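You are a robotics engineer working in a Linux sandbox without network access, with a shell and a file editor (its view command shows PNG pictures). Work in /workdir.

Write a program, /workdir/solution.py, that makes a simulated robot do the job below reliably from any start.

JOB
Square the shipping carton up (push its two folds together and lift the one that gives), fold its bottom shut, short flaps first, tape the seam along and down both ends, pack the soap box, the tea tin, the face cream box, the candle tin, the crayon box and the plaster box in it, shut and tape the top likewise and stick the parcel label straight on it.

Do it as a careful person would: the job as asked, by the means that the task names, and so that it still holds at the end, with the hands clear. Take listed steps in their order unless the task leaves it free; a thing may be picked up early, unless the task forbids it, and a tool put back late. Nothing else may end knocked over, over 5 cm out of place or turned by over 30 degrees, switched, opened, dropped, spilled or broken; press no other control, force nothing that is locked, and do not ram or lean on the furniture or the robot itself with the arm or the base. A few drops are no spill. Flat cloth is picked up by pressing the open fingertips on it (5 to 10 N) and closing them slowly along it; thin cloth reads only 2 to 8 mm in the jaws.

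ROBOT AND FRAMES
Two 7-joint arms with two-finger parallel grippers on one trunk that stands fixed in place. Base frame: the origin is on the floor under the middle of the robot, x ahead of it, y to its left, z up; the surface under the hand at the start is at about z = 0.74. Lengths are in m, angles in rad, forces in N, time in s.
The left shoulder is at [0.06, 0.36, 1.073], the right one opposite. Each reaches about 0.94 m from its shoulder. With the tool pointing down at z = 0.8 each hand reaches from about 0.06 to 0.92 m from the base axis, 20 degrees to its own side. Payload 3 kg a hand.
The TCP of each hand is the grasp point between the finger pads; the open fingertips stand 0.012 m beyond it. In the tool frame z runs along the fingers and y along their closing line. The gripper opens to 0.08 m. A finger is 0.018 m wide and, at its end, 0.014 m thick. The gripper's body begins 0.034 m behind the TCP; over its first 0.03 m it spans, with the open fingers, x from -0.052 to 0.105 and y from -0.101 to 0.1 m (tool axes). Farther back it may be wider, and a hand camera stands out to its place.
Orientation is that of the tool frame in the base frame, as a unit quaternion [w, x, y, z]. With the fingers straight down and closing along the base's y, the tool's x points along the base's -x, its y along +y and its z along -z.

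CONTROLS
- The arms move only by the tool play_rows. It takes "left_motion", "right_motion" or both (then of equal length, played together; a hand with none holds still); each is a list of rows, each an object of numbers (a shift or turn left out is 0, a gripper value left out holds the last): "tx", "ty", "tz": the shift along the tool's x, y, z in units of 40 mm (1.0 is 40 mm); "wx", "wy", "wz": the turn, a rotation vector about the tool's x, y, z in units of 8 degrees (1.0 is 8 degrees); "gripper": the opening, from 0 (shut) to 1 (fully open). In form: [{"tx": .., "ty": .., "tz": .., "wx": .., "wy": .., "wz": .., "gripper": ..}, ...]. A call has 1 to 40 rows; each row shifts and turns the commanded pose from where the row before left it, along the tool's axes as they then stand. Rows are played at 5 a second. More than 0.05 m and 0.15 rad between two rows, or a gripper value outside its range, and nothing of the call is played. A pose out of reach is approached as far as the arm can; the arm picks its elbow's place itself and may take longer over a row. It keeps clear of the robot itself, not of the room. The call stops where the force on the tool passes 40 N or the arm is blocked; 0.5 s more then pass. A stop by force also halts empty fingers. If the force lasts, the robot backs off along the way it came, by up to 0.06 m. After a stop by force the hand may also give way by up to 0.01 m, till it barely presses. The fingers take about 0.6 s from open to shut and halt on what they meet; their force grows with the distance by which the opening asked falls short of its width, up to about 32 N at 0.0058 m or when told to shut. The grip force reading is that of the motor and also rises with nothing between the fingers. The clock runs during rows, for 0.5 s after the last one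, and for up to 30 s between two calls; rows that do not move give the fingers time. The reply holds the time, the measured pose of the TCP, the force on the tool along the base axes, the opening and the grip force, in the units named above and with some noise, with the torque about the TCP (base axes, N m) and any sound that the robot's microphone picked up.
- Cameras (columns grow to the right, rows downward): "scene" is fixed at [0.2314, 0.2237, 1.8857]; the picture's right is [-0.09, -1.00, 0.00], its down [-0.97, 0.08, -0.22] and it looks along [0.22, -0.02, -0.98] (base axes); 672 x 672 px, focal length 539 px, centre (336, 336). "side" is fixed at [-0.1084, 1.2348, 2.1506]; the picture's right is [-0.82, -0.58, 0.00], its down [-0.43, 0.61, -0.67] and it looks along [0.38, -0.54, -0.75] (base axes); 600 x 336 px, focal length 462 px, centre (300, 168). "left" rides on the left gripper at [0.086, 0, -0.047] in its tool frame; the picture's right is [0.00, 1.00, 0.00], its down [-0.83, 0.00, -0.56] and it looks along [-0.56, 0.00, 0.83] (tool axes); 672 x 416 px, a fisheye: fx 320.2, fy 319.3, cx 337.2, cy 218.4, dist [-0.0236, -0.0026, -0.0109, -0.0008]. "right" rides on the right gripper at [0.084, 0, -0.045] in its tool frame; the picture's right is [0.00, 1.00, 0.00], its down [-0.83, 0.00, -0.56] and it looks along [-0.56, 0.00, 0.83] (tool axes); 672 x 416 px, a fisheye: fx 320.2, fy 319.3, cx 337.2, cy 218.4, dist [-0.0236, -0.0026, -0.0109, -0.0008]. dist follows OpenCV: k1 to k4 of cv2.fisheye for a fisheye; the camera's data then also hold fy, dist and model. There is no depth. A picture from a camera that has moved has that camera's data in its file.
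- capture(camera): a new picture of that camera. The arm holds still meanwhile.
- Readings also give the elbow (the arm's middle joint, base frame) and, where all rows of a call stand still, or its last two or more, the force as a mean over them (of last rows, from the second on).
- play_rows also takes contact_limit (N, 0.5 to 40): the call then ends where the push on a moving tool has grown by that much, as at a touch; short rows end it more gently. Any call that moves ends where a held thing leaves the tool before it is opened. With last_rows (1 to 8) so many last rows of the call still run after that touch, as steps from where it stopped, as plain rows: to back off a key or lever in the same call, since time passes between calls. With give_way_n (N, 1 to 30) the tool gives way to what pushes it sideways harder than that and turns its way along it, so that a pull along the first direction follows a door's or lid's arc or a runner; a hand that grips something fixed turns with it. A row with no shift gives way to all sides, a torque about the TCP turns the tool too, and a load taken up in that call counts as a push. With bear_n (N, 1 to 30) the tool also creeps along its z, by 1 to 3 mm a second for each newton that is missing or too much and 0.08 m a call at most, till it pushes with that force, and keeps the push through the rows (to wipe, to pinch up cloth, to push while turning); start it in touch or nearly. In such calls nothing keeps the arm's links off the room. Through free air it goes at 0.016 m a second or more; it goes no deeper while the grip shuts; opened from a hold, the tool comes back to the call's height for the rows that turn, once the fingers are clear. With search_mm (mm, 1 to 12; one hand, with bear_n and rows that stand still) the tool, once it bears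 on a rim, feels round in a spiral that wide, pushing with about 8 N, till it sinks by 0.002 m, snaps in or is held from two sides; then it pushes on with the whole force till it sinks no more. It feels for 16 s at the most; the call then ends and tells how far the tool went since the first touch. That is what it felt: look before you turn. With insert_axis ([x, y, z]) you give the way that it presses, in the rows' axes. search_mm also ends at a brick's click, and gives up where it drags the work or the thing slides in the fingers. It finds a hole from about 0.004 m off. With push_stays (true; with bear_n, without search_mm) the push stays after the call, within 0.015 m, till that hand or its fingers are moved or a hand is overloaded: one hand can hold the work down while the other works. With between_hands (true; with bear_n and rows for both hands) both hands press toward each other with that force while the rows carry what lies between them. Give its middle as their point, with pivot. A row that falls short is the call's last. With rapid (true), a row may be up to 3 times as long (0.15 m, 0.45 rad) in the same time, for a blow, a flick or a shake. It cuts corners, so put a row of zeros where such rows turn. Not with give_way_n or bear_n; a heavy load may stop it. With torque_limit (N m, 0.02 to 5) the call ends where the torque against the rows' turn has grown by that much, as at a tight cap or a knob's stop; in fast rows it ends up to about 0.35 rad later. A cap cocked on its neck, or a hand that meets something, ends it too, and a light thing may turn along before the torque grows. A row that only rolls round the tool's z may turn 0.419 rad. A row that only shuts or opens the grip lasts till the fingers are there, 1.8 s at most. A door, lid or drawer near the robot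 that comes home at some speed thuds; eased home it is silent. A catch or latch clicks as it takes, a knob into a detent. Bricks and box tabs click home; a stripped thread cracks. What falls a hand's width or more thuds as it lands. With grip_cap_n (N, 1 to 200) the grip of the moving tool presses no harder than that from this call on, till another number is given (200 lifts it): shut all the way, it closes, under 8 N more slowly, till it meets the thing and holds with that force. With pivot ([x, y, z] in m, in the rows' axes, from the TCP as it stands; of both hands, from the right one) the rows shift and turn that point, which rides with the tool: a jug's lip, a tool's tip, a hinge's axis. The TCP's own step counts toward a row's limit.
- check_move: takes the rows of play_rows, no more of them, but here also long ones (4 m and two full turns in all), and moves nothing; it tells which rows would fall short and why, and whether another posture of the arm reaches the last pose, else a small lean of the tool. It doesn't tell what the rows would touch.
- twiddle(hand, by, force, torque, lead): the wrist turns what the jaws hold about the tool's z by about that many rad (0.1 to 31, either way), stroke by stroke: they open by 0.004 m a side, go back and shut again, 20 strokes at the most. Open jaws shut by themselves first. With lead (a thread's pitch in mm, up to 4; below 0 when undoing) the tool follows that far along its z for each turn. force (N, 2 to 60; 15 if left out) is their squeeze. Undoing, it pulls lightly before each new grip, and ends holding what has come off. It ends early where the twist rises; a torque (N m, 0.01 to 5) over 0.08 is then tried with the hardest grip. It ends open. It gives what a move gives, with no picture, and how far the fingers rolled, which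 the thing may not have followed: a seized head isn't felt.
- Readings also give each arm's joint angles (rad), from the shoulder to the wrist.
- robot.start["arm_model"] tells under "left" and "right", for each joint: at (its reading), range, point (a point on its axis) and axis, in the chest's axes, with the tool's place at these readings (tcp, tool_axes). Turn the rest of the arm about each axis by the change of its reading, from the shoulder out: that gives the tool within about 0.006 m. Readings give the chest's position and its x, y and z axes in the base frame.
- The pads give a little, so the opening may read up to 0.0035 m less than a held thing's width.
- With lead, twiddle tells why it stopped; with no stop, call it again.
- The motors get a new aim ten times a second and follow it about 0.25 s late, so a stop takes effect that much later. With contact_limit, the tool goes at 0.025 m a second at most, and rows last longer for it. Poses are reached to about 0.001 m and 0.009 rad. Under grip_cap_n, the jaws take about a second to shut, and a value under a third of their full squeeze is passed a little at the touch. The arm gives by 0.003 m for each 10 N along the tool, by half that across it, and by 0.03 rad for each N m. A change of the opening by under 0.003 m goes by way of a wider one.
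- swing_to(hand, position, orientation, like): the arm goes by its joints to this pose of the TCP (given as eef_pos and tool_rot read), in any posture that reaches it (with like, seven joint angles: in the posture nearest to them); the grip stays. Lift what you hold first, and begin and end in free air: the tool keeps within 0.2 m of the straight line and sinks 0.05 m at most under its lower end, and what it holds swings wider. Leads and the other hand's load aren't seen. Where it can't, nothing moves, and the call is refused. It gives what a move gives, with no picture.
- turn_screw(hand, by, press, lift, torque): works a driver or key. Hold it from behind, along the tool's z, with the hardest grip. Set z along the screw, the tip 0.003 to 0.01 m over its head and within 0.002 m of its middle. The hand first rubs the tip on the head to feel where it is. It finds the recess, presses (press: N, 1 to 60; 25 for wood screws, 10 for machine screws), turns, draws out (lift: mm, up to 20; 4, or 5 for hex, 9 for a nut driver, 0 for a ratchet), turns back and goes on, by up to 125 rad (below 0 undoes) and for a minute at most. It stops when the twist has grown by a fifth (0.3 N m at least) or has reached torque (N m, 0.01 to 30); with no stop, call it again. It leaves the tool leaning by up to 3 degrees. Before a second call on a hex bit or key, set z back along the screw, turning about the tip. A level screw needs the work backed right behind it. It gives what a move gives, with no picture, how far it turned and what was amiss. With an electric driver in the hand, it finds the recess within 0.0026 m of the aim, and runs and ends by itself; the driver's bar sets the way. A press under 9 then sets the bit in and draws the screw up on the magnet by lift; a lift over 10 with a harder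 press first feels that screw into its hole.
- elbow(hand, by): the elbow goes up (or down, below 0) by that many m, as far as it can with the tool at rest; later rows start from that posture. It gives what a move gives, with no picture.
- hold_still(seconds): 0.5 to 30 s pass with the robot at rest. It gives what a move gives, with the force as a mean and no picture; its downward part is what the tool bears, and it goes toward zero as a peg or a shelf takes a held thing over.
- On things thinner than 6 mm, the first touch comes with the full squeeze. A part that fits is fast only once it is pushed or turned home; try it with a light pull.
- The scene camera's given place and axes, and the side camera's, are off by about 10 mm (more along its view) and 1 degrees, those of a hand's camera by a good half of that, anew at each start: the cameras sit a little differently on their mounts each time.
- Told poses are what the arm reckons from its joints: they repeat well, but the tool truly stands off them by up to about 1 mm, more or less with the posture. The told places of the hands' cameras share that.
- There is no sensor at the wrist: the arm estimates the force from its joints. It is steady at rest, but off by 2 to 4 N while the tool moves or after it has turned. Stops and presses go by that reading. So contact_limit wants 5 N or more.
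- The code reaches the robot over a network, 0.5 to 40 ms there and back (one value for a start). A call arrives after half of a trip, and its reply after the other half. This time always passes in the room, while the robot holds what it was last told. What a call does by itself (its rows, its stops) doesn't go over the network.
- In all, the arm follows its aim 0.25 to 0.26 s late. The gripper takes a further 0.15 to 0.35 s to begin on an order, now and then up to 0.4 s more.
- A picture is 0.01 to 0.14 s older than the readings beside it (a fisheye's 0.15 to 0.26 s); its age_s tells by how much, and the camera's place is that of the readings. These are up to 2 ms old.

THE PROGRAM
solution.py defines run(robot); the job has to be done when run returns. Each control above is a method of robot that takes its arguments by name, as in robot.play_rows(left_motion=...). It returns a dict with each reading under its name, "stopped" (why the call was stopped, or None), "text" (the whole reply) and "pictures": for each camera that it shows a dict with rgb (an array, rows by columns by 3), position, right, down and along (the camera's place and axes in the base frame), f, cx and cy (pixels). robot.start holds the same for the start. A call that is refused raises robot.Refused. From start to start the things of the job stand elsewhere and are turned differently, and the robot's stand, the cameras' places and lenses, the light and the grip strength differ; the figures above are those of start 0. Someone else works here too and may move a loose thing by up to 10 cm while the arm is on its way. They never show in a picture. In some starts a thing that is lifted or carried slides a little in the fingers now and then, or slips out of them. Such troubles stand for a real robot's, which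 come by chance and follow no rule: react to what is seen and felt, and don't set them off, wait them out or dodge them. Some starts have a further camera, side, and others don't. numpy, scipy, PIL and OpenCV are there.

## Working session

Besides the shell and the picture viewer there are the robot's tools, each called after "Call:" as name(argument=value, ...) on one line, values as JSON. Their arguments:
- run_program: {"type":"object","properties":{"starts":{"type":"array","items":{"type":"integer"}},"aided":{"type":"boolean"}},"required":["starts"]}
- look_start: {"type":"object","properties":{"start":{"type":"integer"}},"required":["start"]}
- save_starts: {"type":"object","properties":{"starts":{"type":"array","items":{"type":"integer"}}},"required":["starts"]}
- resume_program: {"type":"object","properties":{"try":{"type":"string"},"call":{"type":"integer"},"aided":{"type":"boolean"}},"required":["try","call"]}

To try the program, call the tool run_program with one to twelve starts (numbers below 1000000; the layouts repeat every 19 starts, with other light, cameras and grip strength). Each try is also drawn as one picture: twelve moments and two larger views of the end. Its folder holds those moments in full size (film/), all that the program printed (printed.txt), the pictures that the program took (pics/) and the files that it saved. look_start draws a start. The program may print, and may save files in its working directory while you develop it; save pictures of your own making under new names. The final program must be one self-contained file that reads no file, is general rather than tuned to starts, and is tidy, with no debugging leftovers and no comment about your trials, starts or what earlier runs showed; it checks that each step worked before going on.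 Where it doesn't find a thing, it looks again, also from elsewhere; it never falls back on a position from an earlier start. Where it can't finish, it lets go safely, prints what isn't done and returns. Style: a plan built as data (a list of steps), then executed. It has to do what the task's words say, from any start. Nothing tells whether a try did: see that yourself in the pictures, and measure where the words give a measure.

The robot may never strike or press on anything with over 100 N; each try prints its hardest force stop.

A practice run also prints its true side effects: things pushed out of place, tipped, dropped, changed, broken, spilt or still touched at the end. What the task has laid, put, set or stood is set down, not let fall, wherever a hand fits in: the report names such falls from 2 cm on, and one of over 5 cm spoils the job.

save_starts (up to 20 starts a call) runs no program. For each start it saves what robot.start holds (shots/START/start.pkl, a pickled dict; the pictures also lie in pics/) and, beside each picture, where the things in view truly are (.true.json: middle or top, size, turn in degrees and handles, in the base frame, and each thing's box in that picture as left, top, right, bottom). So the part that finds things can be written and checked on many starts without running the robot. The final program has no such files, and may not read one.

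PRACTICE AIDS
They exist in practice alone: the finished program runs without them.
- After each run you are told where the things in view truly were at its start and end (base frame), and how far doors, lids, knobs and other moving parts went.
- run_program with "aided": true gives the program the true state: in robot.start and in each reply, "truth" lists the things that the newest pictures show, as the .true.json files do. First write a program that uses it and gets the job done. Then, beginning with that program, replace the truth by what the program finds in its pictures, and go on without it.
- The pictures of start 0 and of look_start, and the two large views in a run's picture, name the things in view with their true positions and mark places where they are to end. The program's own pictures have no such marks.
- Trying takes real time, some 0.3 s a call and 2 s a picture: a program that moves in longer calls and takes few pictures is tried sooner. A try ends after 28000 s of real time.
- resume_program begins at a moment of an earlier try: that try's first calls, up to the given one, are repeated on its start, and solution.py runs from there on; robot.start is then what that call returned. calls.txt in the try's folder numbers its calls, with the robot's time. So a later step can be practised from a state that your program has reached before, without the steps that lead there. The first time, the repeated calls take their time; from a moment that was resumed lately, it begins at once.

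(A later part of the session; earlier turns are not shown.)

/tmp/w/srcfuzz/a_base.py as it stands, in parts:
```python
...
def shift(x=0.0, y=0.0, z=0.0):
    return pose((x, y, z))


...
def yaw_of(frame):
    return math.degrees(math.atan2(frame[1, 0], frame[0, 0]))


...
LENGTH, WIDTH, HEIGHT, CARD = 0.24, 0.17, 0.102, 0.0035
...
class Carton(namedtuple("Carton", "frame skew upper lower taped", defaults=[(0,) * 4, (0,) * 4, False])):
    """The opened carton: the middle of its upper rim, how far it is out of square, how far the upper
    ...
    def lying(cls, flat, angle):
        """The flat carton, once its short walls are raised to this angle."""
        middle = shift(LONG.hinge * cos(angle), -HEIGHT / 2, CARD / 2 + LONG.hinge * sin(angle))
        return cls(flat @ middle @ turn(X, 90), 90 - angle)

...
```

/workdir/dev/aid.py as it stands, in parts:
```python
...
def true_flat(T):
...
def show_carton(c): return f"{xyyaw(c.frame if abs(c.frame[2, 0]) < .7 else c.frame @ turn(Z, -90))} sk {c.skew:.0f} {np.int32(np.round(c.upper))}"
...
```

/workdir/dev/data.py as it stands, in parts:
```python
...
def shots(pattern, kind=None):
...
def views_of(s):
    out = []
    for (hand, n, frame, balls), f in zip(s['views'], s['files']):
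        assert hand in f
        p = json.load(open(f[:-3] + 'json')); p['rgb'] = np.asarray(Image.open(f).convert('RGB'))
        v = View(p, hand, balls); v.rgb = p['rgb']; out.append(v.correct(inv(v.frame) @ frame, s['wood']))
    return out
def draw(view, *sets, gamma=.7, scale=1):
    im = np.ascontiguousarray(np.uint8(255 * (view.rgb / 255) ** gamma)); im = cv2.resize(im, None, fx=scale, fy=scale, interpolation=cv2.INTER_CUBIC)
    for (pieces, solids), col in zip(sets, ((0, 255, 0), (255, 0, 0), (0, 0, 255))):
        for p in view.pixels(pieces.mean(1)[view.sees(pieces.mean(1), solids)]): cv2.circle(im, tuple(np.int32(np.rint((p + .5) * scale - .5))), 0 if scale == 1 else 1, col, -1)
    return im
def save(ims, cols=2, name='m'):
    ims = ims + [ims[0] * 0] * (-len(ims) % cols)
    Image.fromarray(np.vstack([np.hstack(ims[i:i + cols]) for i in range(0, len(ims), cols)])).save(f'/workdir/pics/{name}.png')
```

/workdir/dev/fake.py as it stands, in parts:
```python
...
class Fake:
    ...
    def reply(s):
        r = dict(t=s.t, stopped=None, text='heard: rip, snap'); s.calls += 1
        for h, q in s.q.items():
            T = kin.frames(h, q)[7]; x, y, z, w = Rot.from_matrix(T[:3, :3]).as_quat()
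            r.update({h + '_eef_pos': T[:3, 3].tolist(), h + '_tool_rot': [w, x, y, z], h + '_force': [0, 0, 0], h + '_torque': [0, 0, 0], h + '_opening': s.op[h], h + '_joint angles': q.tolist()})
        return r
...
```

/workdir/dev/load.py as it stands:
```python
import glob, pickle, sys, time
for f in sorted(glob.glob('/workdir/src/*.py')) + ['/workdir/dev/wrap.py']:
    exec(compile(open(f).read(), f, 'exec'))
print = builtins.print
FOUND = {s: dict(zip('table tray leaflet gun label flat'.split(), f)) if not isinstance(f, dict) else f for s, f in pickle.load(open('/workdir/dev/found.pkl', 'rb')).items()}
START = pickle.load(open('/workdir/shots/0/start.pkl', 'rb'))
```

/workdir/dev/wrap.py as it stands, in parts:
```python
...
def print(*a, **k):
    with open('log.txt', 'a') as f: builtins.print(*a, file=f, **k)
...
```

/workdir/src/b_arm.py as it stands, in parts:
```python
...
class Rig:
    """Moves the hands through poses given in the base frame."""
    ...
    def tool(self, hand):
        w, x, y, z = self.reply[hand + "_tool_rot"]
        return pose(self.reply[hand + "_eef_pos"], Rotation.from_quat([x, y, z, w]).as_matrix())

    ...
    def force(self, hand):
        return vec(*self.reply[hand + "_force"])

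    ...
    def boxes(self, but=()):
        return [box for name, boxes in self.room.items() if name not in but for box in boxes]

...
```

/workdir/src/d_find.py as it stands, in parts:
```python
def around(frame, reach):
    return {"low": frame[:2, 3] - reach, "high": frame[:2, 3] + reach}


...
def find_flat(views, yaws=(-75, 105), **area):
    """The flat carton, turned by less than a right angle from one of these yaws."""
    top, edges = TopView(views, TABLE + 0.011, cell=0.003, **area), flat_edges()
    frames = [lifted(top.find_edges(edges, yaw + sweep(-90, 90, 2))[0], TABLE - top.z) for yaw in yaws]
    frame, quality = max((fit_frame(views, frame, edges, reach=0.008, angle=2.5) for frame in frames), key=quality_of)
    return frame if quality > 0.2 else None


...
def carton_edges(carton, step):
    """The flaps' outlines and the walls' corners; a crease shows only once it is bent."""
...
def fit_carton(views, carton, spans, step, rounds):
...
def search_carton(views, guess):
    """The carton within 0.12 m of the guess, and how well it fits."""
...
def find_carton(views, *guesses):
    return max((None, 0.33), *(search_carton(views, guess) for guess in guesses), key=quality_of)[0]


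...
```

```bash
cd /workdir && cat src/d_find.py; cat dev/data.py
```

```text
def around(frame, reach):
    return {"low": frame[:2, 3] - reach, "high": frame[:2, 3] + reach}


def table_area(table):
    return {"low": apply(table, (-0.03, -TABLE_WIDTH, 0))[:2], "high": apply(table, (TABLE_DEPTH, 0.02, 0))[:2]}


def find_table(top):
    """The frame at the table's near left corner."""
    wood = top.colour("wood")

    def rise(profile):
        return np.convolve(profile, [1] * 8 + [-1] * 8, "same")

    ahead = rise(wood[np.abs(top.ys) < 0.4].mean(0))[top.xs < 0.6]
    aside = rise(wood[:, np.abs(top.xs - 0.6) < 0.15].mean(1))
    sides = np.interp(top.ys - TABLE_WIDTH, top.ys, aside) - aside
    return shift(top.xs[ahead.argmax()], top.ys[np.where(top.ys > 0.35, sides, 0).argmax()], TABLE)


def find_tray(views, places):
    middle = pose(np.mean([place[:3, 3] for place in places], axis=0))
    inner, outer = oblong(-0.16, -0.095, 0.16, 0.095), oblong(-0.18, -0.115, 0.18, 0.115)
    frame, _ = TopView(views, TRAY_FLOOR, **around(middle, 0.22)).find_patches(
        [("wood", -3, inner), ("wood", 2, outer), ("grey", 0.5, inner), *((item.colour, 4, inner) for item in ITEMS)],
        range(0, 180, 4))
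    return frame


def find_leaflet(top):
    """The middle of the leaflet's foot, with x pointing under it."""
    frame, score = top.find_patches([("grey", 1, oblong(0, -0.21, 0.02, 0.21)),
                                     ("white", 0.5, oblong(0, -0.21, 0.15, 0.21)),
                                     ("wood", 1, oblong(-0.02, -0.21, 0, 0.21))], range(-30, 31, 2))
    return frame if score > 1.5 else None


GUN_EDGES = np.concatenate([outline(disc(ROLL, ROLL_RADIUS)), outline(disc(ROLL, CORE_RADIUS)),
                            *(line((-0.06, y, z), (0.055, y, z), 0.003)
                              for y in (-0.011, 0.011) for z in (-0.017, 0.017)),
                            line((-0.06, -0.011, 0.017), (-0.06, 0.011, 0.017), 0.002)])
GUN_SOLIDS = [Box(pose(), (-0.06, -0.011, -0.017), (0.06, 0.011, 0.017)),
              Box(pose(ROLL), (-0.04, -0.04, -0.048), (0.04, 0.04, 0))]


def find_gun(views, **area):
    top = TopView(views, GUN_HEIGHT + 0.02, **area)
    frame, score = top.find_patches([("blue", 1, disc(ROLL, CORE_RADIUS)), ("orange", 2, disc(ROLL, ROLL_RADIUS)),
                                     ("orange", -1, disc(ROLL, CORE_RADIUS)),
                                     ("blue", 1, oblong(-0.06, -0.011, 0.06, 0.011))], range(0, 360, 4))
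    if score < 1.6:
        return None
    frame[2, 3] = GUN_HEIGHT
    return fit_frame(views, frame, GUN_EDGES, GUN_SOLIDS)[0]


def handle_spots(grown):
    ring = outline(oblong(-0.017 - grown, -0.011 - grown, 0.017 + grown, 0.011 + grown), 0.018)[:, 0, ::-1]
    return np.concatenate([ring + x * X for x in np.linspace(-0.06 - 2 * grown, 0.045, 5)])


def roll_spots(grown):
    """Round the roll's upper face, and round that half of its lower face which the gun's plate leaves uncovered."""
    upper, lower = (disc((ROLL + grown * Z) * (1, 1, side), ROLL_RADIUS + grown) for side in (1, -1))
    return np.concatenate([upper[::2], lower[:19:2]])


def gun_likeness(space, frames):
    """For each frame, how far a gun there has its colours, and its surroundings have not."""
    def share(colour, spots):
        return space.colour(colour, spots @ frames[:, :3, :3].transpose(0, 2, 1) + frames[:, None, :3, 3]).mean(1)

    handle = share("blue", handle_spots(-0.003)) - 0.7 * share("blue", handle_spots(0.004))
    roll = share("orange", roll_spots(-0.005)) - 0.7 * share("orange", roll_spots(0.006))
    core = share("blue", np.concatenate([disc(ROLL, 0.03)[::4], disc(ROLL * (1, 1, -1), 0.03)[5:14:2]]))
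    roller = share("orange", ROLLER + oblong(-0.018, 0, 0.018, 0.01)[:, ::-1])
    return handle * (roll + 0.5 * core + 0.3 * roller)


def breed_guns(space, frames, chance, first, last):
    """Varies the best frames by ever less; returns the best of all."""
    for reach in np.geomspace(first, last, 12):
        young = frames[chance.choice(min(len(frames), 12), 250)]
        young[:, :3, :3] = young[:, :3, :3] @ Rotation.from_rotvec(chance.normal(0, 15 * reach, (250, 3))).as_matrix()
        young[:, :3, 3] += chance.normal(0, reach, (250, 3)) * chance.random((250, 1))
        frames = np.concatenate([frames, young])
        frames = frames[np.argsort(-gun_likeness(space, frames))[:12]]
    return frames[0]


def find_fallen_gun(space, low, high):
    """The gun however it lies: poses that point from blue spots to orange ones are bred to ever better ones."""
    chance = np.random.default_rng(0)
    spots = chance.uniform((*low, TABLE), (*high, TABLE + 0.3), (700, 700, 3))
    blue, orange = (spots.reshape(-1, 3)[np.argsort(-space.colour(colour, spots), None)[chance.choice(count, 6000)]]
                    for colour, count in (("blue", 300), ("orange", 600)))
    frames = np.array([pose(a) @ axes(b - a, chance.normal(size=3)) @ axes(-X, Z)
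                       for a, b in zip(blue, orange) if 0.06 < norm(b - a) < 0.22] + [pose()])
    best = breed_guns(space, frames, chance, 0.015, 0.003)
    rolled = [best @ turn(unit(ROLL * (1, 1, 0)), angle) for angle in (0, 90, 180, 270)]
    frames = np.array([breed_guns(space, frame[None], chance, 0.008, 0.0005) for frame in rolled])
    likeness = gun_likeness(space, frames)
    gun = frames[likeness.argmax()]
    if abs(gun[2, 2]) > cos(20) and gun[2, 3] < GUN_HEIGHT + 0.011:
        gun = level(*gun[:2, 3], GUN_HEIGHT - 0.005 * (gun[2, 2] < 0), yaw_of(gun)) @ turn(X, 180 * (gun[2, 2] < 0))
    return gun if likeness.max() > 0.1 else None


def find_label(views, z=FEEDER_TOP, raised=False, **area):
    """The label's middle, with x along it and pointing away from the robot.  Its near end may be raised."""
    a, b = LABEL_LENGTH / 2, LABEL_WIDTH / 2
    paper, surroundings = oblong(-a, -b, a, b), oblong(-a - 0.014, -b - 0.014, a + 0.014, b + 0.014)
    feeder = [("dark", 0.5, oblong(-0.03, y, 0.08, y + 0.016)) for y in (-0.058, 0.042) if z == FEEDER_TOP]
    colour, least = ("white", 1.2) if feeder else ("grey", 0.35)
    frame, score = TopView(views, z, **area).find_patches(
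        [(colour, 2, paper), (colour, -1.7, surroundings), *feeder], range(-90, 90, 6))
    edges = outline(paper, 0.003)
    if raised:
        edges = edges[edges[:, 0, 0] > -0.008]
        frame = fit_frame(views, frame, edges, reach=0.016, angle=15)[0]
    frame, quality = fit_frame(views, frame, edges, reach=0.008)
    return frame if score > least and quality > 0.3 else None


def flat_edges():
    """The flat carton from above, in the frame of the long wall that lies on the table."""
    left, joint, right = -LENGTH / 2, WIDTH - LENGTH / 2, WIDTH + LENGTH / 2
    pieces = []
    for flaps, a, b, z in ((SHORT, left, joint, 0.007), (LONG, joint, right, FLAT_TOP)):
        crease = HEIGHT / 2 + flaps.height
        edge = crease + flaps.length
        pieces += [line((a, y, z), (b, y, FLAT_TOP)) for y in (-edge, -crease, crease, edge)]
        pieces += [line((a, -edge, z), (a, edge, z)), line((b, -edge, FLAT_TOP), (b, edge, FLAT_TOP))]
    return np.concatenate(pieces)


def find_flat(views, yaws=(-75, 105), **area):
    """The flat carton, turned by less than a right angle from one of these yaws."""
    top, edges = TopView(views, TABLE + 0.011, cell=0.003, **area), flat_edges()
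    frames = [lifted(top.find_edges(edges, yaw + sweep(-90, 90, 2))[0], TABLE - top.z) for yaw in yaws]
    frame, quality = max((fit_frame(views, frame, edges, reach=0.008, angle=2.5) for frame in frames), key=quality_of)
    return frame if quality > 0.2 else None


def flap_edges(panel, step, crease, end):
    """A flap's two sides and, if asked for, its crease and its free end."""
    frame, half, length = panel
    faces = [oblong(-half, 0, half, length, z) for z in ((-CARD / 2, CARD / 2) if step < 0.02 else (0,))]
    return np.concatenate([apply(frame @ turn(X, 90), line(corners[k - 1], corners[k], step))
                           for corners in faces for k, shows in enumerate((True, crease, True, end)) if shows])


def carton_edges(carton, step):
    """The flaps' outlines and the walls' corners; a crease shows only once it is bent."""
    panels = list(carton.panels())
    flaps = zip(panels[1::3] + panels[2::3], [*carton.upper, *carton.lower], [carton.taped] * 4 + [False] * 4)
    return np.concatenate([flap_edges(panel, step, abs(angle) > 15, not taped) for panel, angle, taped in flaps]
                          + [apply(frame, line((x, 0, 0), (x, 0, length), step))
                             for frame, half, length in panels[::3] for x in (-half, half)])


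def fit_carton(views, carton, spans, step, rounds):
    def moved(x, y, yaw, skew=carton.skew):
        frame = pose(carton.frame[:3, 3] + (x, y, 0), turn(Z, yaw)[:3, :3] @ carton.frame[:3, :3])
        return carton._replace(frame=frame, skew=skew)

    def model(*values):
        return carton_edges(moved(*values), step), moved(*values).boxes()

    values, quality = fit(views, model, (0, 0, 0, carton.skew)[:len(spans)], spans, rounds)
    return moved(*values), quality


def fit_flaps(views, carton):
    """The angle of each upper flap at which most of its outline shows."""
    upper = list(carton.upper)

    def support(k, angle):
        trial = carton._replace(upper=upper[:k] + [angle] + upper[k + 1:])
        pieces = flap_edges(list(trial.panels())[3 * k + 1], 0.008, False, angle < 88 or not carton.taped)
        edges = np.concatenate([view.along(pieces[view.sees(pieces.mean(1), trial.boxes())]) for view in views])
        return (edges.sum() + 4) / (len(edges) + 20) - min(abs(angle - carton.upper[k]) / 200, 0.17)

    for k in (2, 3, 0, 1):
        if k < 2 and min(upper[2:]) > 70:
            return carton._replace(upper=(90,) * 4)
        upper[k] = max(range(-90, 91, 2), key=lambda angle: support(k, angle))
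    return carton._replace(upper=upper, taped=False)


def search_carton(views, guess):
    """The carton within 0.12 m of the guess, and how well it fits."""
    offsets = itertools.product(sweep(-0.1, 0.1, 0.05), repeat=2)
    rough = [fit_carton(views, guess._replace(frame=shift(*by) @ guess.frame), (0.03, 0.03, 12), 0.025, (1,))
             for by in offsets]
    carton, _ = max((fit_carton(views, start, (0.012, 0.012, 4, 8), 0.012, (1, 0.4))
                     for start, _ in sorted(rough, key=quality_of)[-3:]), key=quality_of)
    if carton.frame[2, 2] > 0.5:
        carton = fit_flaps(views, carton)
    return fit_carton(views, carton, (0.004, 0.004, 1.5, 2), 0.008, (1, 0.35, 0.12))


def find_carton(views, *guesses):
    return max((None, 0.33), *(search_carton(views, guess) for guess in guesses), key=quality_of)[0]


def tape_contrast(views, carton, x, z, outward):
    """How much warmer in colour a spot of the carton's middle line is, on both sides of it, than the card."""
    points = apply(carton.frame, [(x, y, z) for y in (-0.006, 0.006, -0.065, -0.055, 0.055, 0.065)])
    warmths = [sample(cv2.blur(view.light, (3, 3)), view.pixels(points)) @ (2, -1, -1) for view in views
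               if view.sees(points).all() and unit(view.eye - points[0]) @ carton.frame[:3, :3] @ outward > 0.1]
    return max((min(warmth[:2]) - np.median(warmth[2:]) for warmth in warmths), default=np.nan)


def untaped(views, carton):
    """The names of the parts of the upper seam that are seen to be bare."""
    end = LENGTH / 2 + CARD
    parts = {"seam": [(x, CARD / 2, Z) for x in sweep(-0.11, 0.11, 0.02)],
             "near end": [(-end, z, -X) for z in sweep(-0.01, -0.026, 0.004)],
             "far end": [(end, z, X) for z in sweep(-0.01, -0.026, 0.004)]}
    return [name for name, spots in parts.items()
            if sum(tape_contrast(views, carton, *spot) < 0.15 for spot in spots) > 1]


def item_edges(item):
    a, b, height = vec(*item.size) * (0.5, 0.5, 1)
    if item.shape == "lying tin":
        return np.concatenate([outline(apply(turn(X, 90), disc(vec(0, a, z), a))) for z in (-b, b)])
    foot = disc(vec(0, 0, 0), a) if item.shape == "tin" else oblong(-a, -b, a, b)
    uprights = [line(corner, corner + height * Z) for corner in foot if item.shape == "box"]
    return np.concatenate([outline(foot), outline(foot + height * Z), *uprights])


def fit_item(item, views, place, reach=0.01, neighbours=()):
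    half = vec(*item.size) / 2
    core = half * {"box": 1, "tin": (0.8, 0.8, 1), "lying tin": (0.8, 1, 0.8)}[item.shape]
    solids = [Box(shift(z=half[2]), -core, core), *(Box(inv(place) @ n.frame, -n.half, n.half) for n in neighbours)]
    place, quality = fit_frame(views, place, item_edges(item), solids, reach, 10)
    return item._replace(place=place), quality


def unmoved(item, views, neighbours):
    """True if the item's edges fit its place, and no place nearby much better."""
    here, nearby = (fit_item(item, views, item.place, reach, neighbours) for reach in (0.003, 0.02))
    if apart(nearby[0].place, item.place)[0] < 0.007:
        return quality_of(nearby) > 0.25
    return quality_of(here) > max(0.85 * quality_of(nearby), 0.3)


def find_item(restings, views, **area):
    """The item in its place: on the patch of its colour, and on the side, that its edges fit best."""
    fits = [(None, 0.4)]
    for item in restings:
        length, width, height = item.size
        top = TopView(views, TRAY_FLOOR + height / 2, cell=0.002, **area)
        mask = cv2.morphologyEx(np.uint8(top.colour(item.colour) > 0.5), cv2.MORPH_CLOSE, np.ones((3, 3)))
        for contour in cv2.findContours(mask, cv2.RETR_EXTERNAL, cv2.CHAIN_APPROX_SIMPLE)[0]:
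            hull = cv2.moments(cv2.convexHull(contour))
            if 0.45 * length * width < hull["m00"] * top.cell ** 2 < 3.5 * math.prod(sorted(item.size)[1:]):
                x, y = area["low"] + vec(hull["m10"], hull["m01"]) / hull["m00"] * top.cell
                fits += [fit_item(item, views, level(x, y, TRAY_FLOOR, yaw)) for yaw in range(0, item.turns().step, 18)]
    return max(fits, key=quality_of)[0]


def share_inside(item, views, carton):
    """How much of the item's colour shows inside the carton, as a share of the item's top."""
    top = TopView(views, FLOOR + item.size[2], cell=0.002, **around(carton.frame, 0.16))
    inside = (np.abs(apply(inv(carton.frame), top.points)[..., :2]) < (LENGTH / 2, WIDTH / 2)).all(-1)
    return top.colour(item.colour)[inside].sum() * top.cell ** 2 / (item.size[0] * item.size[1])
"""recorded views with truth"""
exec(open('/workdir/dev/load.py').read())
import json, os
from PIL import Image
exec(open('/workdir/dev/aid.py').read().split('def record(')[0]); exec('def true_fallen(' + open('/workdir/dev/aid.py').read().split('def true_fallen(')[1].split('\n#END')[0])
def shots(pattern, kind=None):
    for d in sorted(glob.glob('/workdir/runs/' + pattern)):
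        if not os.path.exists(d + '/shots.pkl'): continue
        pics = [p for p in sorted(glob.glob(d + '/pics/*.png'), key=lambda p: int(os.path.basename(p).split('_')[0])) if '/000_' not in p]
        S = pickle.load(open(d + '/shots.pkl', 'rb'))
        ok = lambda o: all(v[1] + o <= len(pics) and v[0] in pics[v[1] - 1 + o] and norm(json.load(open(pics[v[1] - 1 + o][:-3] + 'json'))['position'] - v[2][:3, 3]) < .025 for s in S for v in s['views'])
        off = next((o for o in (0, 1, 2) if ok(o)), None)
        if off is None: continue
        for k, s in enumerate(S):
            if kind and s['kind'] != kind: continue
            s['name'] = f"{os.path.basename(d).replace('start', '')}:{k} step {s['step']}"; s['files'] = [pics[v[1] - 1 + off] for v in s['views']]
            yield s
def views_of(s):
    out = []
    for (hand, n, frame, balls), f in zip(s['views'], s['files']):
        assert hand in f
        p = json.load(open(f[:-3] + 'json')); p['rgb'] = np.asarray(Image.open(f).convert('RGB'))
        v = View(p, hand, balls); v.rgb = p['rgb']; out.append(v.correct(inv(v.frame) @ frame, s['wood']))
    return out
def draw(view, *sets, gamma=.7, scale=1):
    im = np.ascontiguousarray(np.uint8(255 * (view.rgb / 255) ** gamma)); im = cv2.resize(im, None, fx=scale, fy=scale, interpolation=cv2.INTER_CUBIC)
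    for (pieces, solids), col in zip(sets, ((0, 255, 0), (255, 0, 0), (0, 0, 255))):
        for p in view.pixels(pieces.mean(1)[view.sees(pieces.mean(1), solids)]): cv2.circle(im, tuple(np.int32(np.rint((p + .5) * scale - .5))), 0 if scale == 1 else 1, col, -1)
    return im
def save(ims, cols=2, name='m'):
    ims = ims + [ims[0] * 0] * (-len(ims) % cols)
    Image.fromarray(np.vstack([np.hstack(ims[i:i + cols]) for i in range(0, len(ims), cols)])).save(f'/workdir/pics/{name}.png')
```

```bash
cd /workdir && cat src/c_view.py src/e_room.py src/f_eyes.py
```

```text
# ---------------------------------------------------------------------------- sight

# Colours as log(red / green) and log(blue / green), less the same for the table's wood.
COLOURS = {"wood": (0, 0), "grey": (-0.23, 0.37), "yellow": (-0.05, -0.62), "green": (-0.9, -0.03),
           "pink": (0.15, 0.48), "purple": (0.1, 0.95), "orange": (0.3, -0.5), "blue": (-0.7, 0.75)}


class View:
    """One picture of a hand's fisheye camera."""

    def __init__(self, picture, hand, robot_balls):
        self.hand, self.lens = hand, picture
        self.told = self.frame = pose(picture["position"]) @ axes(vec(*picture["along"]), vec(*picture["right"]))
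        self.centre, self.focal = vec(picture["cx"], picture["cy"]), vec(picture["f"], picture["fy"])
        self.light = np.log(picture["rgb"].astype("f4") + 8)
        rows, columns = self.light.shape[:2]
        pixels = np.stack(np.meshgrid(np.arange(2, columns, 4), np.arange(2, rows, 4)), -1)
        rays, clear = self.rays(pixels), norm(pixels - self.centre, axis=-1) < 330
        for ball in robot_balls:
            way = ball[:3] - self.eye
            if norm(way) > ball[3] + 0.02:
                clear &= rays @ way < math.sqrt(way @ way - ball[3] ** 2)
        clear[[0, -1]] = False
        self.clear = cv2.resize(clear.astype("f4"), (columns, rows), interpolation=cv2.INTER_NEAREST)
        smooth = cv2.GaussianBlur(self.light, (0, 0), 0.9)
        self.slopes = [cv2.Sobel(smooth, -1, 1 - k, k) / 8 for k in (0, 1)]
        self.masks = {}

    @property
    def eye(self):
        return self.frame[:3, 3]

    def correct(self, mount, wood):
        """Allows for how the camera sits on its mount, and sorts the pixels by colour."""
        self.frame = self.told @ mount
        light = cv2.GaussianBlur(self.light, (0, 0), 0.8) - wood
        tint, shade = light[..., ::2] - light[..., 1:2], light.mean(-1)
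        nearest = np.argmin([((tint - colour) ** 2).sum(-1) for colour in COLOURS.values()], axis=0)
        self.masks = masks = {name: nearest == k for k, name in enumerate(COLOURS)}
        shade -= np.median(shade[(self.clear > 0) & (masks["wood"] | (masks["wood"].mean() < 0.03))])
        masks["white"], masks["dark"] = masks["grey"] & (shade > 0.15), masks["grey"] & (shade <= 0.15)
        return self

    def colour(self, name, pixels):
        return sample(np.float32(self.masks[name]), pixels)

    def bent(self, angle):
        return 1 + sum(k * angle ** (2 * n + 2) for n, k in enumerate(self.lens["dist"]))

    def pixels(self, points):
        local = (points - self.eye) @ self.frame[:3, :3]
        aside = norm(local[..., :2], axis=-1, keepdims=True) + 1e-12
        angle = np.minimum(np.arctan2(aside, local[..., 2:]), 1.4)
        return self.centre + self.focal * local[..., :2] / aside * angle * self.bent(angle)

    def rays(self, pixels):
        aside = (pixels - self.centre) / self.focal + 1e-9
        angle = seen = norm(aside, axis=-1, keepdims=True)
        for _ in range(6):
            angle = np.minimum(seen / self.bent(angle), 1.4)
        return np.concatenate([aside / seen * np.sin(angle), np.cos(angle)], -1) @ self.frame[:3, :3].T

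    def sees(self, points, solids=()):
        seen = sample(self.clear, self.pixels(points)) > 0.9
        for solid in solids:
            seen &= solid.entry(self.eye, points) >= 1
        return seen

    def depths(self, solids):
        """For each pixel, how far off the first of these solids is; 0 if there is none to be seen."""
        rays = self.rays(np.dstack(np.indices(self.clear.shape)[::-1])[1::2, 1::2])
        depths = np.nan_to_num(np.min([solid.entry(self.eye, self.eye + rays) for solid in solids], axis=0), posinf=0)
        return cv2.resize(np.float32(depths), self.clear.shape[::-1], interpolation=cv2.INTER_NEAREST) * self.clear

    def edge(self, pixels, normals):
        """From 0 to 1, how clearly an edge with the row's normal runs through each pixel."""
        right, down = (sample(slope, pixels) for slope in self.slopes)
        a, b = normals.T[:, :, None, None]
        step = np.maximum(norm(a * right + b * down, axis=-1) - 2 * norm(b * right - a * down, axis=-1), 0)
        return step / (step + 0.04)

    def across(self, pieces):
        """Where the pieces of an edge lie in the picture, and their normals there."""
        ends = self.pixels(pieces)
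        return ends.mean(1), unit(ends[:, 1] - ends[:, 0])[:, ::-1] * (-1, 1)

    def along(self, pieces):
        """How clearly an edge runs along each piece, within a pixel."""
        if not len(pieces):
            return []
        pixels, normals = self.across(pieces)
        return self.edge(pixels[:, None] + normals[:, None] * [[-1], [0], [1]], normals).max(1)


def sample(image, pixels):
    grid = np.float32(pixels if pixels.ndim == 3 else pixels[None])
    return cv2.remap(image, grid, None, cv2.INTER_LINEAR).reshape(pixels.shape[:-1] + image.shape[2:])


def oblong(x0, y0, x1, y1, z=0.0):
    return np.array([(x0, y0, z), (x1, y0, z), (x1, y1, z), (x0, y1, z)], float)


def disc(centre, radius):
    return centre + radius * np.array([(cos(a), sin(a), 0) for a in range(0, 360, 10)])


def line(a, b, step=0.005):
    """A straight edge, cut into short pieces."""
    points = np.linspace(a, b, math.ceil(norm(np.subtract(a, b)) / step - 1e-6) + 1)
    return np.stack([points[:-1], points[1:]], 1)


def outline(corners, step=0.005):
    return np.concatenate([line(a, b, step) for a, b in zip(corners, np.roll(corners, -1, 0))])


def fit(views, model, values, spans, rounds=(1, 0.35, 0.12, 0.04)):
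    """Lays a model's edges on the pictures' edges; returns the values and how well they lie.

    model(*values) gives the pieces of its edges and the solids that may hide them.
    """
    values, spans = vec(*values), vec(*spans)
    ticks = np.linspace(-1, 1, {1: 41, 2: 21, 3: 13, 4: 7}[len(values)])
    grid, middle, quality = np.array(list(itertools.product(ticks, repeat=len(values)))), 60, 0.0
    for share in rounds:
        pieces, solids = model(*values)
        nudged = [model(*(values + nudge))[0].mean(1) for nudge in np.diag(spans * share / 100)]
        score, count = np.zeros(len(grid)), 0
        for view in views:
            seen = view.sees(pieces.mean(1), solids)
            if not seen.any():
                continue
            pixels, normals = view.pixels(pieces[seen].mean(1)), view.across(pieces[seen])[1]
            rates = np.array([100 * ((view.pixels(n[seen]) - pixels) * normals).sum(1) for n in nudged])
            reach = np.abs(rates).sum(0) + 1e-6
            offsets = reach[:, None, None] * np.linspace(-1, 1, 2 * middle + 1)[:, None]
            edges = view.edge(pixels[:, None] + normals[:, None] * offsets, normals)
            edges = maximum_filter1d(edges, 2 * (middle // len(ticks) // 2) + 1, axis=1)
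            index = np.rint(middle * (1 + grid @ rates / reach)).astype(int)
            score += edges[np.arange(len(edges)), index].sum(1)
            count += len(edges)
        if count:
            values, quality = values + grid[score.argmax()] * spans * share, score.max() / count
    return values, quality


def quality_of(fitted):
    return fitted[1]


def fit_frame(views, frame, pieces, solids=(), reach=0.012, angle=5):
    """fit for a rigid thing that may have slid and turned on the table."""
    def model(x, y, yaw):
        placed = level(x, y, frame[2, 3], yaw)
        return apply(placed, pieces), [Box(placed @ s.frame, -s.half, s.half) for s in solids]

    (x, y, yaw), quality = fit(views, model, (*frame[:2, 3], yaw_of(frame)), (reach, reach, angle))
    return level(x, y, frame[2, 3], yaw), quality


class TopView:
    """The pictures laid onto a level plane."""

    def __init__(self, views, z, low=(0.1, -0.75), high=(1.1, 0.85), cell=0.004):
        self.views, self.z, self.cell = views, z, cell
        self.xs, self.ys = (np.arange(a, b, cell) for a, b in zip(low, high))
        self.points = np.stack(np.broadcast_arrays(self.xs, self.ys[:, None], z), -1)
        self.pixels = [np.float32(view.pixels(self.points)) for view in views]
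        self.weights = [np.float32((sample(view.clear, pixels) > 0.9) / norm(self.points - view.eye, axis=-1) ** 6)
                        for view, pixels in zip(views, self.pixels)]

    def blend(self, layers):
        return np.float32(sum(w * layer for w, layer in zip(self.weights, layers)) / (sum(self.weights) + 1e-9))

    def colour(self, name):
        return self.blend(view.colour(name, pixels) for view, pixels in zip(self.views, self.pixels))

    def strokes(self):
        """The edges amid wood and card, as the cosine and sine of twice their normals' angle."""
        layers = []
        for view, pixels in zip(self.views, self.pixels):
            shade = cv2.GaussianBlur(sample(view.light.mean(-1), pixels), (0, 0), 0.7)
            slope = (cv2.Sobel(shade, -1, 1, 0) + 1j * cv2.Sobel(shade, -1, 0, 1)) / 8
            layers.append(slope ** 2 / (np.abs(slope) ** 2 + 0.02 ** 2))
        parts = [self.blend(part(layer) for layer in layers) for part in (np.real, np.imag)]
        brown = cv2.erode(cv2.dilate(np.uint8(self.colour("wood") > 0.6), np.ones((5, 5))), np.ones((11, 11)))
        return [brown * (part - cv2.GaussianBlur(part, (0, 0), 5)) for part in parts]

    def search(self, layers, kernels, yaws):
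        """The frame at which kernels(yaw) agree best with the layers, and how well."""
        best = (None, -np.inf)
        for yaw in yaws:
            score = sum(cv2.filter2D(layer, -1, kernel, borderType=cv2.BORDER_CONSTANT)
                        for layer, kernel in zip(layers, kernels(yaw)))
            row, column = np.unravel_index(score.argmax(), score.shape)
            if score[row, column] > best[1]:
                best = level(self.xs[column], self.ys[row], self.z, yaw), score[row, column]
        return best

    def find_patches(self, patches, yaws):
        """Searches for a pattern of (colour, weight, polygon); it scores each colour's share."""
        size = int(max(norm(shape[:, :2], axis=1).max() for _, _, shape in patches) / self.cell) + 2
        names = sorted({name for name, _, _ in patches})

        def kernels(yaw):
            drawn = {name: np.zeros((2 * size + 1,) * 2, "f4") for name in names}
            for name, weight, shape in patches:
                corners = np.int32(16 * (apply(turn(Z, yaw), shape)[:, :2] / self.cell + size))
                patch = cv2.fillPoly(np.zeros_like(drawn[name]), [corners], 1, shift=4)
                drawn[name] += weight * patch / patch.sum()
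            return drawn.values()

        return self.search([self.colour(name) for name in names], kernels, yaws)

    def find_edges(self, pieces, yaws):
        size = int(norm(pieces[..., :2], axis=-1).max() / self.cell) + 3

        def kernels(yaw):
            turned = apply(turn(Z, yaw), pieces)
            columns, rows = np.rint(turned.mean(1)[:, :2] / self.cell + size).astype(int).T
            along = unit(turned[:, 1] - turned[:, 0])
            drawn = np.zeros((2 * size + 1,) * 2, "c8")
            drawn[rows, columns] = -(along[:, 0] + 1j * along[:, 1]) ** 2 / len(pieces)
            return [cv2.GaussianBlur(part.copy(), (0, 0), 0.6) for part in (drawn.real, drawn.imag)]

        return self.search(self.strokes(), kernels, yaws)


class Space:
    """The colours in the space before known solids, as several views show them."""

    def __init__(self, views, solids):
        self.views, self.depths = views, [view.depths(solids) for view in views]

    def colour(self, name, points):
        """In what share of the views that see them the points have this colour."""
        coloured, seen = 0, 1
        for view, depths in zip(self.views, self.depths):
            pixels = view.pixels(points)
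            shows = sample(depths, pixels) > 0.95 * norm(points - view.eye, axis=-1)
            coloured, seen = coloured + shows * view.colour(name, pixels), seen + shows
        return coloured / seen


def wood_colour(views):
    light = np.concatenate([view.light[view.clear > 0][::7] for view in views])
    warmth = light[:, 0] - light[:, 2]
    return np.median(light[warmth > np.percentile(warmth, 85) - 0.2], axis=0)


def landmarks(view):
    """The rays, in the camera's axes, to spots on the table that other views may know again, and their looks."""
    top = TopView([view], TABLE + 0.04, (0.2, -0.65), (1.05, 0.8), 0.0012)
    shade = cv2.normalize(np.exp(view.light.mean(-1) / 2), None, 0, 255, cv2.NORM_MINMAX)
    keys, looks = cv2.SIFT_create(1500, contrastThreshold=0.02).detectAndCompute(
        *(np.uint8(sample(image, top.pixels[0])) for image in (shade, cv2.erode(view.clear, np.ones((13, 13))))))
    points = sample(np.float32(top.points), np.array([key.pt for key in keys]) - 0.25)
    return unit(points - view.eye) @ view.frame[:3, :3], looks


def camera_mounts(views):
    """How each hand's camera sits off its told place: rays to the same spot have to meet."""
    spots = [landmarks(view) for view in views]
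    pairs = np.unique([(i, j, *spots[i][0][best.queryIdx], *spots[j][0][best.trainIdx])
                       for i, j in itertools.combinations(range(len(views)), 2)
                       for best, second in cv2.BFMatcher().knnMatch(spots[i][1], spots[j][1], k=2)
                       if best.distance < 0.72 * second.distance], axis=0)

    def mounts(values):
        return {hand: pose(v[:3], Rotation.from_rotvec(v[3:]).as_matrix())
                for hand, v in zip(HANDS, values.reshape(2, 6))}

    def meeting(values, pairs):
        """By how many pixels each pair of rays miss each other, and at what height."""
        mount = mounts(values)
        frames = np.array([view.told @ mount[view.hand] for view in views])
        one, two = frames[pairs[:, :2].astype(int).T]
        a = np.einsum("nij,nj->ni", one[:, :3, :3], pairs[:, 2:5])
        b = np.einsum("nij,nj->ni", two[:, :3, :3], pairs[:, 5:])
        base, normal = two[:, :3, 3] - one[:, :3, 3], np.cross(a, b)
        far_a, far_b = ((np.cross(base, ray) * normal).sum(1) / (normal ** 2).sum(1) for ray in (b, a))
        miss = views[0].focal[0] * (base * unit(normal)).sum(1) / np.hypot(far_a, far_b)
        return miss, one[:, 2, 3] + far_a * a[:, 2]

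    values, usual = np.zeros(12), np.tile([0.006] * 3 + [0.008] * 3, 2)
    miss, height = meeting(values, pairs)
    pairs = pairs[(np.abs(miss) < 20) & (height > TABLE - 0.06) & (height < TABLE + 0.3)]
    if len(pairs) < 60:
        raise Trouble("the pictures show too little to set the hands' cameras by")
    for leeway in (4, 1, 0.4):
        values = least_squares(lambda v: np.r_[meeting(v, pairs)[0], 0.4 * v / usual], values,
                               loss="cauchy", f_scale=leeway, x_scale=usual).x
    return mounts(values)


def furniture(table):
    """The table, the robot's stand, the rack at the table's right end and the shelf over its far side."""
    return {"table": [Box(table, (0, 0.6, -0.1), (0.8, -TABLE_WIDTH, 0))],
            "stand": [Box(pose(), (-0.2, -0.05, 0.7), (-0.11, 0.05, 2)), Box(pose(), (-0.3, -0.5, 0), (0.17, 0.5, TABLE))],
            "rack": [Box(table, (-1, -TABLE_WIDTH - 0.028, -0.7), (0.155, -2, 1.3))],
            "shelf": [Box(table, (0.58, 1, 0.56), (1, -2, 0.9))]}


def tray_boxes(tray):
    return [Box(shift(z=TABLE - tray[2, 3]) @ tray, (-0.162, -0.097, 0), (0.162, 0.097, 0.016))]


def tray_rim(tray):
    return [Box(tray @ turn(Z, 90 * k), (-half, out - 0.005, 0), (half, out, 0.012))
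            for k, (half, out) in enumerate(((0.162, 0.097), (0.097, 0.162)) * 2)]


def leaflet_boxes(leaflet):
    return [Box(leaflet @ turn(Y, 20), (0, -0.215, 0), (0.18, 0.215, 0.283))]


def gun_boxes(gun):
    return [Box(gun, (-0.06, -0.012, -0.029), (0.08, 0.012, 0.018)),
            Drum(gun, (0.076, -0.028, -0.029), (0.184, 0.08, 0.029)),
            Box(gun, (0.17, -0.046, -0.029), (0.248, 0, 0.029))]


def feeder_boxes(label):
    return [Box(label, (-0.034, -0.06, TABLE - FEEDER_TOP), (0.085, 0.06, 0)),
            Box(label, (-LABEL_LENGTH / 2, -LABEL_WIDTH / 2, -0.003), (0, LABEL_WIDTH / 2, 0.001))]


class Eyes:
    """Takes pictures with the hands' cameras."""

    def __init__(self, rig):
        self.rig, self.mounts, self.wood = rig, None, None

    def take(self, hands=HANDS):
        rig = self.rig
        rig.wait()
        balls = np.concatenate([rig.arms[h].balls(rig.joints(h), hand_balls(rig.opening(h)))[0] for h in HANDS])
        return [View(rig.robot.capture(camera=hand)["pictures"][hand], hand, balls) for hand in hands]

    def corrected(self, views):
        return [view.correct(self.mounts[view.hand], self.wood) for view in views]

    def calibrate(self, views):
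        self.mounts, self.wood = camera_mounts(views), wood_colour(views)
        return self.corrected(views)

    def snap(self, *hands):
        return self.corrected(self.take(hands or HANDS))
```

```bash
cd /workdir && cat > /tmp/t.py <<'E'
exec(open('/workdir/dev/data.py').read())
S=list(shots('072_start68','carton'))
for s in S[:4]:
    V=views_of(s); g=Carton(*s['args'][0]); t=Carton(*s['args'][1])
    tf=true_flat(s['truth'])
    f=find_flat(V,[yaw_of(tf)],**around(tf@shift(WIDTH/2),.36))
    print(s['name'],show_carton(t) if 0 else t.skew, 'flat err', f is not None and ((f-tf)[:2,3]*1000).round())
    for a in (4,8,12,16,20,28):
        c,q=search_carton(V,Carton.lying(tf@shift(.01,.01),a))
        c2,q2=fit_carton(V,Carton.lying(tf,a),(0.004,0.004,1.5),0.008,(1,.35,.12))
        print('  ',a,round(q,2),((c.frame-t.frame)[:3,3]*1000).round(),round(90-c.skew),'at truth',round(q2,2))
s=S[0];V=views_of(s);t=Carton(*s['args'][1]); c=find_carton(V,*[Carton(*a) for k,a in enumerate(s['args']) if k!=1])
save([draw(v,(carton_edges(t,.008),t.boxes()),(carton_edges(c,.008),c.boxes())) for v in V])
E
python3 /tmp/t.py
```

```text
072_68:11 step 3 79.3 flat err False
   4 0.43 [-41.  -5. -12.] 16 at truth 0.27
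   8 0.45 [-0. -2. -6.] 16 at truth 0.34
   12 0.49 [-0. -0.  0.] 12 at truth 0.48
   16 0.46 [-1.  1.  6.] 8 at truth 0.35
   20 0.44 [-40.  -1.  12.] 6 at truth 0.31
   28 0.37 [-37.  14.  23.] 20 at truth 0.25
072_68:12 step 3 78.5 flat err False
   4 0.41 [-41.  -4. -13.] 18 at truth 0.27
   8 0.46 [ 1. -2. -7.] 17 at truth 0.34
   12 0.49 [ 0.  0. -1.] 13 at truth 0.48
   16 0.45 [1. 2. 4.] 8 at truth 0.39
   20 0.44 [ 0.  2. 10.] 6 at truth 0.35
   28 0.32 [-38.   0.  21.] 19 at truth 0.28
072_68:13 step 3 78.5 flat err False
   4 0.35 [-43.   3. -13.] 4 at truth 0.27
   8 0.48 [ 0. -3. -7.] 18 at truth 0.3
   12 0.53 [ 0.  2. -1.] 13 at truth 0.51
   16 0.51 [0. 2. 5.] 10 at truth 0.39
   20 0.5 [-0.  3. 10.] 6 at truth 0.28
   28 0.26 [-37. -54.  21.] 24 at truth 0.22
072_68:14 step 3 77.6 flat err False
   4 0.41 [-40.  -4. -14.] 18 at truth 0.26
   8 0.46 [-1. -3. -8.] 20 at truth 0.31
   12 0.47 [-0.  1. -2.] 13 at truth 0.45
   16 0.45 [-1.  0.  3.] 11 at truth 0.38
   20 0.45 [-1.  1.  9.] 6 at truth 0.33
   28 0.36 [-36.  18.  20.] 24 at truth 0.26
```

View /workdir/pics/m.png

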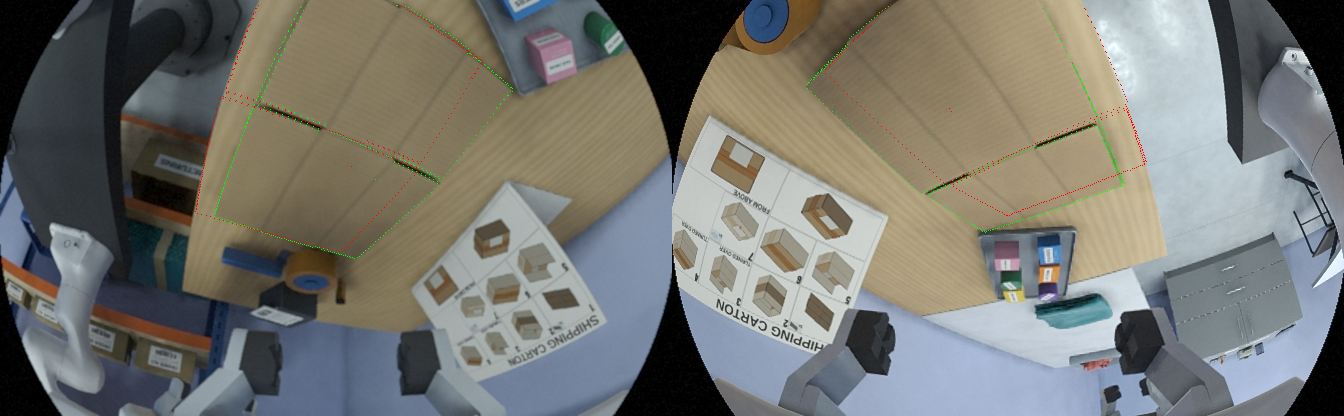

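```bash
cd /workdir && cp -r src bak/src_1410 && cat dev/sub.py && cat > /tmp/x_raise.py <<'E'
_go = Rig.go
def go(self, left=None, right=None, **k):
    if left is None and right is not None and np.ndim(right) == 3 and len(right) == 17:
        for i in range(0, 17, 2): _go(self, right=right[i:i + 2], **k); print('   L', self.force('left').round(), self.tool('left')[:3, 3].round(4), np.round(self.reply['left_torque'], 1))
        return True
    return _go(self, left, right, **k)
Rig.go = go
E
dev/res "072_68:3:3" /tmp/x_raise.py
```

```text
def sub(f, a, b):
    f = f if '/' in f else [p for p in __import__('glob').glob('/workdir/src/' + f + '_*.py')][0]
    s = open(f).read(); assert s.count(a) == 1, (f, a, s.count(a)); open(f, 'w').write(s.replace(a, b))
def span(f, a, b, new):
    """replace from the start of a up to (not including) b"""
    f = f if '/' in f else [p for p in __import__('glob').glob('/workdir/src/' + f + '_*.py')][0]
    s = open(f).read(); assert s.count(a) == 1, (f, a, s.count(a)); i = s.index(a); j = s.index(b, i + 1) if b else len(s); open(f, 'w').write(s[:i] + new + s[j:])
072_start68 call 32
2744 solution.py
```

Call:
resume_program(try="072_start68", call=32, aided=true)

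```text
start 68: the program ran to its end; ended at 103 s after 28 calls; force stops 0; side effects: none; picture: runs/073_start68/film.png
truly, at the start (base frame, m): shipping carton middle [0.617, 0.268, 0.742], turned -90.0 degrees; soap box middle [0.74, 0.682, 0.758], turned -112.0 degrees; shipping carton inside top [0.573, 0.267, 0.828], turned -90.0 degrees; tea tin middle [0.698, 0.591, 0.765], turned -95.0 degrees; face cream box middle [0.656, 0.5, 0.765], turned -119.0 degrees; candle tin middle [0.662, 0.718, 0.761], turned -150.0 degrees; crayon box middle [0.62, 0.627, 0.754], turned -117.0 degrees; plaster box middle [0.578, 0.536, 0.757], turned -111.0 degrees; parcel label middle [0.598, -0.27, 0.815], turned -105.0 degrees; shipping carton back bottom flap middle [0.525, 0.097, 0.752], turned to 0.0 degrees (shut 90.0, open 0.0); picking tray middle [0.659, 0.609, 0.747], turned -115.0 degrees; shipping carton left bottom flap middle [0.527, 0.302, 0.749], turned to 0.0 degrees (shut 90.0, open 0.0); blue tape gun middle [0.578, -0.095, 0.769], turned -2.0 degrees; shipping carton back wall middle [0.618, 0.098, 0.752], turned to 178.0 degrees (shut 90.0, open 0.0); shipping carton front bottom flap middle [0.523, 0.267, 0.742], turned to 0.0 degrees (shut 90.0, open 0.0); shipping carton left wall middle [0.617, 0.303, 0.749], turned to 2.0 degrees (shut 90.0, open 0.0)
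truly, at the end (base frame, m): shipping carton middle [0.529, 0.242, 0.742], turned -89.0 degrees; soap box middle [0.74, 0.682, 0.758], turned -112.0 degrees; tea tin middle [0.698, 0.591, 0.765], turned -95.0 degrees; face cream box middle [0.656, 0.5, 0.765], turned -119.0 degrees; candle tin middle [0.662, 0.718, 0.761], turned -150.0 degrees; crayon box middle [0.62, 0.627, 0.754], turned -117.0 degrees; plaster box middle [0.578, 0.536, 0.757], turned -111.0 degrees; parcel label middle [0.598, -0.27, 0.815], turned -105.0 degrees; shipping carton back bottom flap middle [0.435, 0.241, 0.915], turned to 0.0 degrees (shut 90.0, open 0.0); shipping carton back wall middle [0.529, 0.242, 0.915], turned to 90.1 degrees (shut 90.0, open 0.0); shipping carton right bottom flap middle [0.44, 0.119, 0.828], turned to 0.0 degrees (shut 90.0, open 0.0); shipping carton left bottom flap middle [0.438, 0.363, 0.829], turned to 0.0 degrees (shut 90.0, open 0.0); shipping carton left wall middle [0.528, 0.364, 0.829], turned to 89.9 degrees (shut 90.0, open 0.0); shipping carton right wall middle [0.53, 0.12, 0.829], turned to 89.9 degrees (shut 90.0, open 0.0); shipping carton back top flap middle [0.623, 0.243, 0.915], turned to 0.0 degrees (shut 90.0, open 0.0); shipping carton left top flap middle [0.618, 0.365, 0.829], turned to 0.0 degrees (shut 90.0, open 0.0)
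truly, parts that move: shipping carton back bottom flap turns from 90 (shut) to 0 (open) degrees: 0 at the start, 0 to 0 on the way, 0 at the end; shipping carton left bottom flap turns from 90 (shut) to 0 (open) degrees: 0 at the start, 0 to 0 on the way, 0 at the end; shipping carton back wall turns from 90 (shut) to 0 (open) degrees: 178 at the start, 45 to 178 on the way, 90.1 at the end; shipping carton front bottom flap turns from 90 (shut) to 0 (open) degrees: 0 at the start, 0 to 0.1 on the way, 0.1 at the end; shipping carton left wall turns from 90 (shut) to 0 (open) degrees: 2 at the start, 2 to 135 on the way, 89.9 at the end; shipping carton back top flap turns from 90 (shut) to 0 (open) degrees: 0 at the start, 0 to 0 on the way, 0 at the end; shipping carton left top flap turns from 90 (shut) to 0 (open) degrees: 0 at the start, 0 to 0 on the way, 0 at the end; shipping carton front top flap turns from 90 (shut) to 0 (open) degrees: 0 at the start, 0 to 0.1 on the way, 0.1 at the end
flaws [] left 0
```

```bash
cd /workdir && dev/lg 073 3 3 | head -50
```

```text
--- 073_start68
== 3 square the carton up (call 32,cpu 0,14:13)
WAY right .15 swings 0
WAY left .04 swings 1 [-1. -.1 .9 2.4 .4 .8 -1.9] [-1. .6 .7 2.4 -.5 .4 -1.5]
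 #33 play5 t=59.7 R(.533,.026,.798) F(0,-0,-1) o80.0 | C=530,286,742,-90,0 
 #34 play1 t=61.2 L(.528,.386,1.012) F(-1,-1,-1) o30.2 | 
 #35 swin t=63.8 L(.529,.431,.823) F(-2,-0,-1) o30.2 | 
 #36 play1 t=64.5 L(.529,.430,.783) F(-1,-0,-2) o30.2 | 
 #37 play2 t=65.6 L(.530,.430,.765) F(0,-0,-0) o30.2 R(.531,.026,.773) F(-0,-1,-1) o80.0 | 
 #38 play15 t=69.2 L(.530,.417,.754) F(-0,13,-1) o30.2 R(.533,.035,.766) F(0,-12,-1) o80.0 | 
 #39 play18 t=73.3 R(.534,.076,.874) F(0,-12,7) o80.0 | lw=41 
 #41 play8 t=77.0 R(.532,.028,.790) F(0,-0,-0) o80.0 | lw=10 C=530,281,742,-90,0 
 #42 play3 t=78.1 R(.534,.044,.805) F(1,-21,4) o80.0 | lw=16 C=530,290,742,-89,0 
 L [-1. 19. -1.] [.5297 .4206 .7541] [ .1 -.3 -.1]
 #43 play2 t=79.1 R(.534,.054,.834) F(1,-19,6) o80.0 | lw=26 
 L [-1. 20. -2.] [.5296 .4207 .754 ] [-.1 -.3 -.1]
 #44 play2 t=80.0 R(.534,.068,.859) F(-0,-16,7) o80.0 | lw=36 
 L [-1. 19. -1.] [.5295 .4203 .754 ] [-.1 -.3 -.1]
 #45 play2 t=81.0 R(.534,.086,.882) F(-1,-17,10) o80.0 | lw=46 C=530,288,742,-89,0 
 L [-2. 19. -1.] [.5294 .4202 .754 ] [-.1 -.2 -.1]
 #46 play2 t=81.9 R(.534,.109,.901) F(0,-12,15) o80.0 | lw=57 
 L [-1. 17. -1.] [.5292 .4191 .7544] [-.2 -.2 -.2]
 #47 play2 t=82.8 R(.535,.127,.913) F(-0,-16,11) o80.0 | lw=64 C=530,286,742,-89,0 
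 L [-2. 18. 0.] [.5292 .4194 .7544] [-1. -.2 -.2]
 #48 play2 t=83.8 R(.535,.147,.923) F(1,-18,14) o80.0 | lw=74 C=532,280,742,-89,0 
 L [-1. 24. 6.] [.5305 .422 .757 ] [-1.6 -0. -.2]
 #49 play2 t=84.7 R(.534,.173,.931) F(2,-11,19) o80.0 | lw=90 C=532,258,742,-89,0 
 L [-1. 20. 9.] [.5312 .4202 .7585] [-1.7 0. -.2]
 #50 play1 t=85.5 R(.531,.187,.928) F(0,-3,15) o80.0 | lw=103 C=530,235,742,-90,0 
 L [-1. 9. 2.] [.5298 .4152 .7549] [-1.1 -.2 -0. ]
 #51 play3 t=86.6 L(.528,.470,.854) F(-1,1,-0) o30.2 | 
 #52 play3 t=87.9 L(.598,.490,.964) F(-1,1,-0) o30.2 | 
 #53 play8 t=90.1 R(.531,.280,.885) F(-0,-3,5) o80.0 | lw=135 C=530,242,742,-90,0 
 #54 play2 t=91.3 R(.531,.284,.885) F(0,0,3) o80.0 | C=529,248,742,-90,0 STOP stopped in row 2 (right hand): the force on the tool changed by as much as was asked; the commanded pose now l
 #56 play13 t=99.0 R(.532,.158,.980) F(0,2,-1) o80.0 | lw=91 C=529,242,742,-89,0 
 #57 play11 t=101.8 L(.435,.382,1.068) F(-1,-0,-0) o30.2 R(.430,.103,1.066) F(-1,-2,-3) o80.0 | 
CARTON (.477,.241,-89) sk -0 [0 0 0 0] moved [3. 0.] err [-1. -1.] 0 0 0
```

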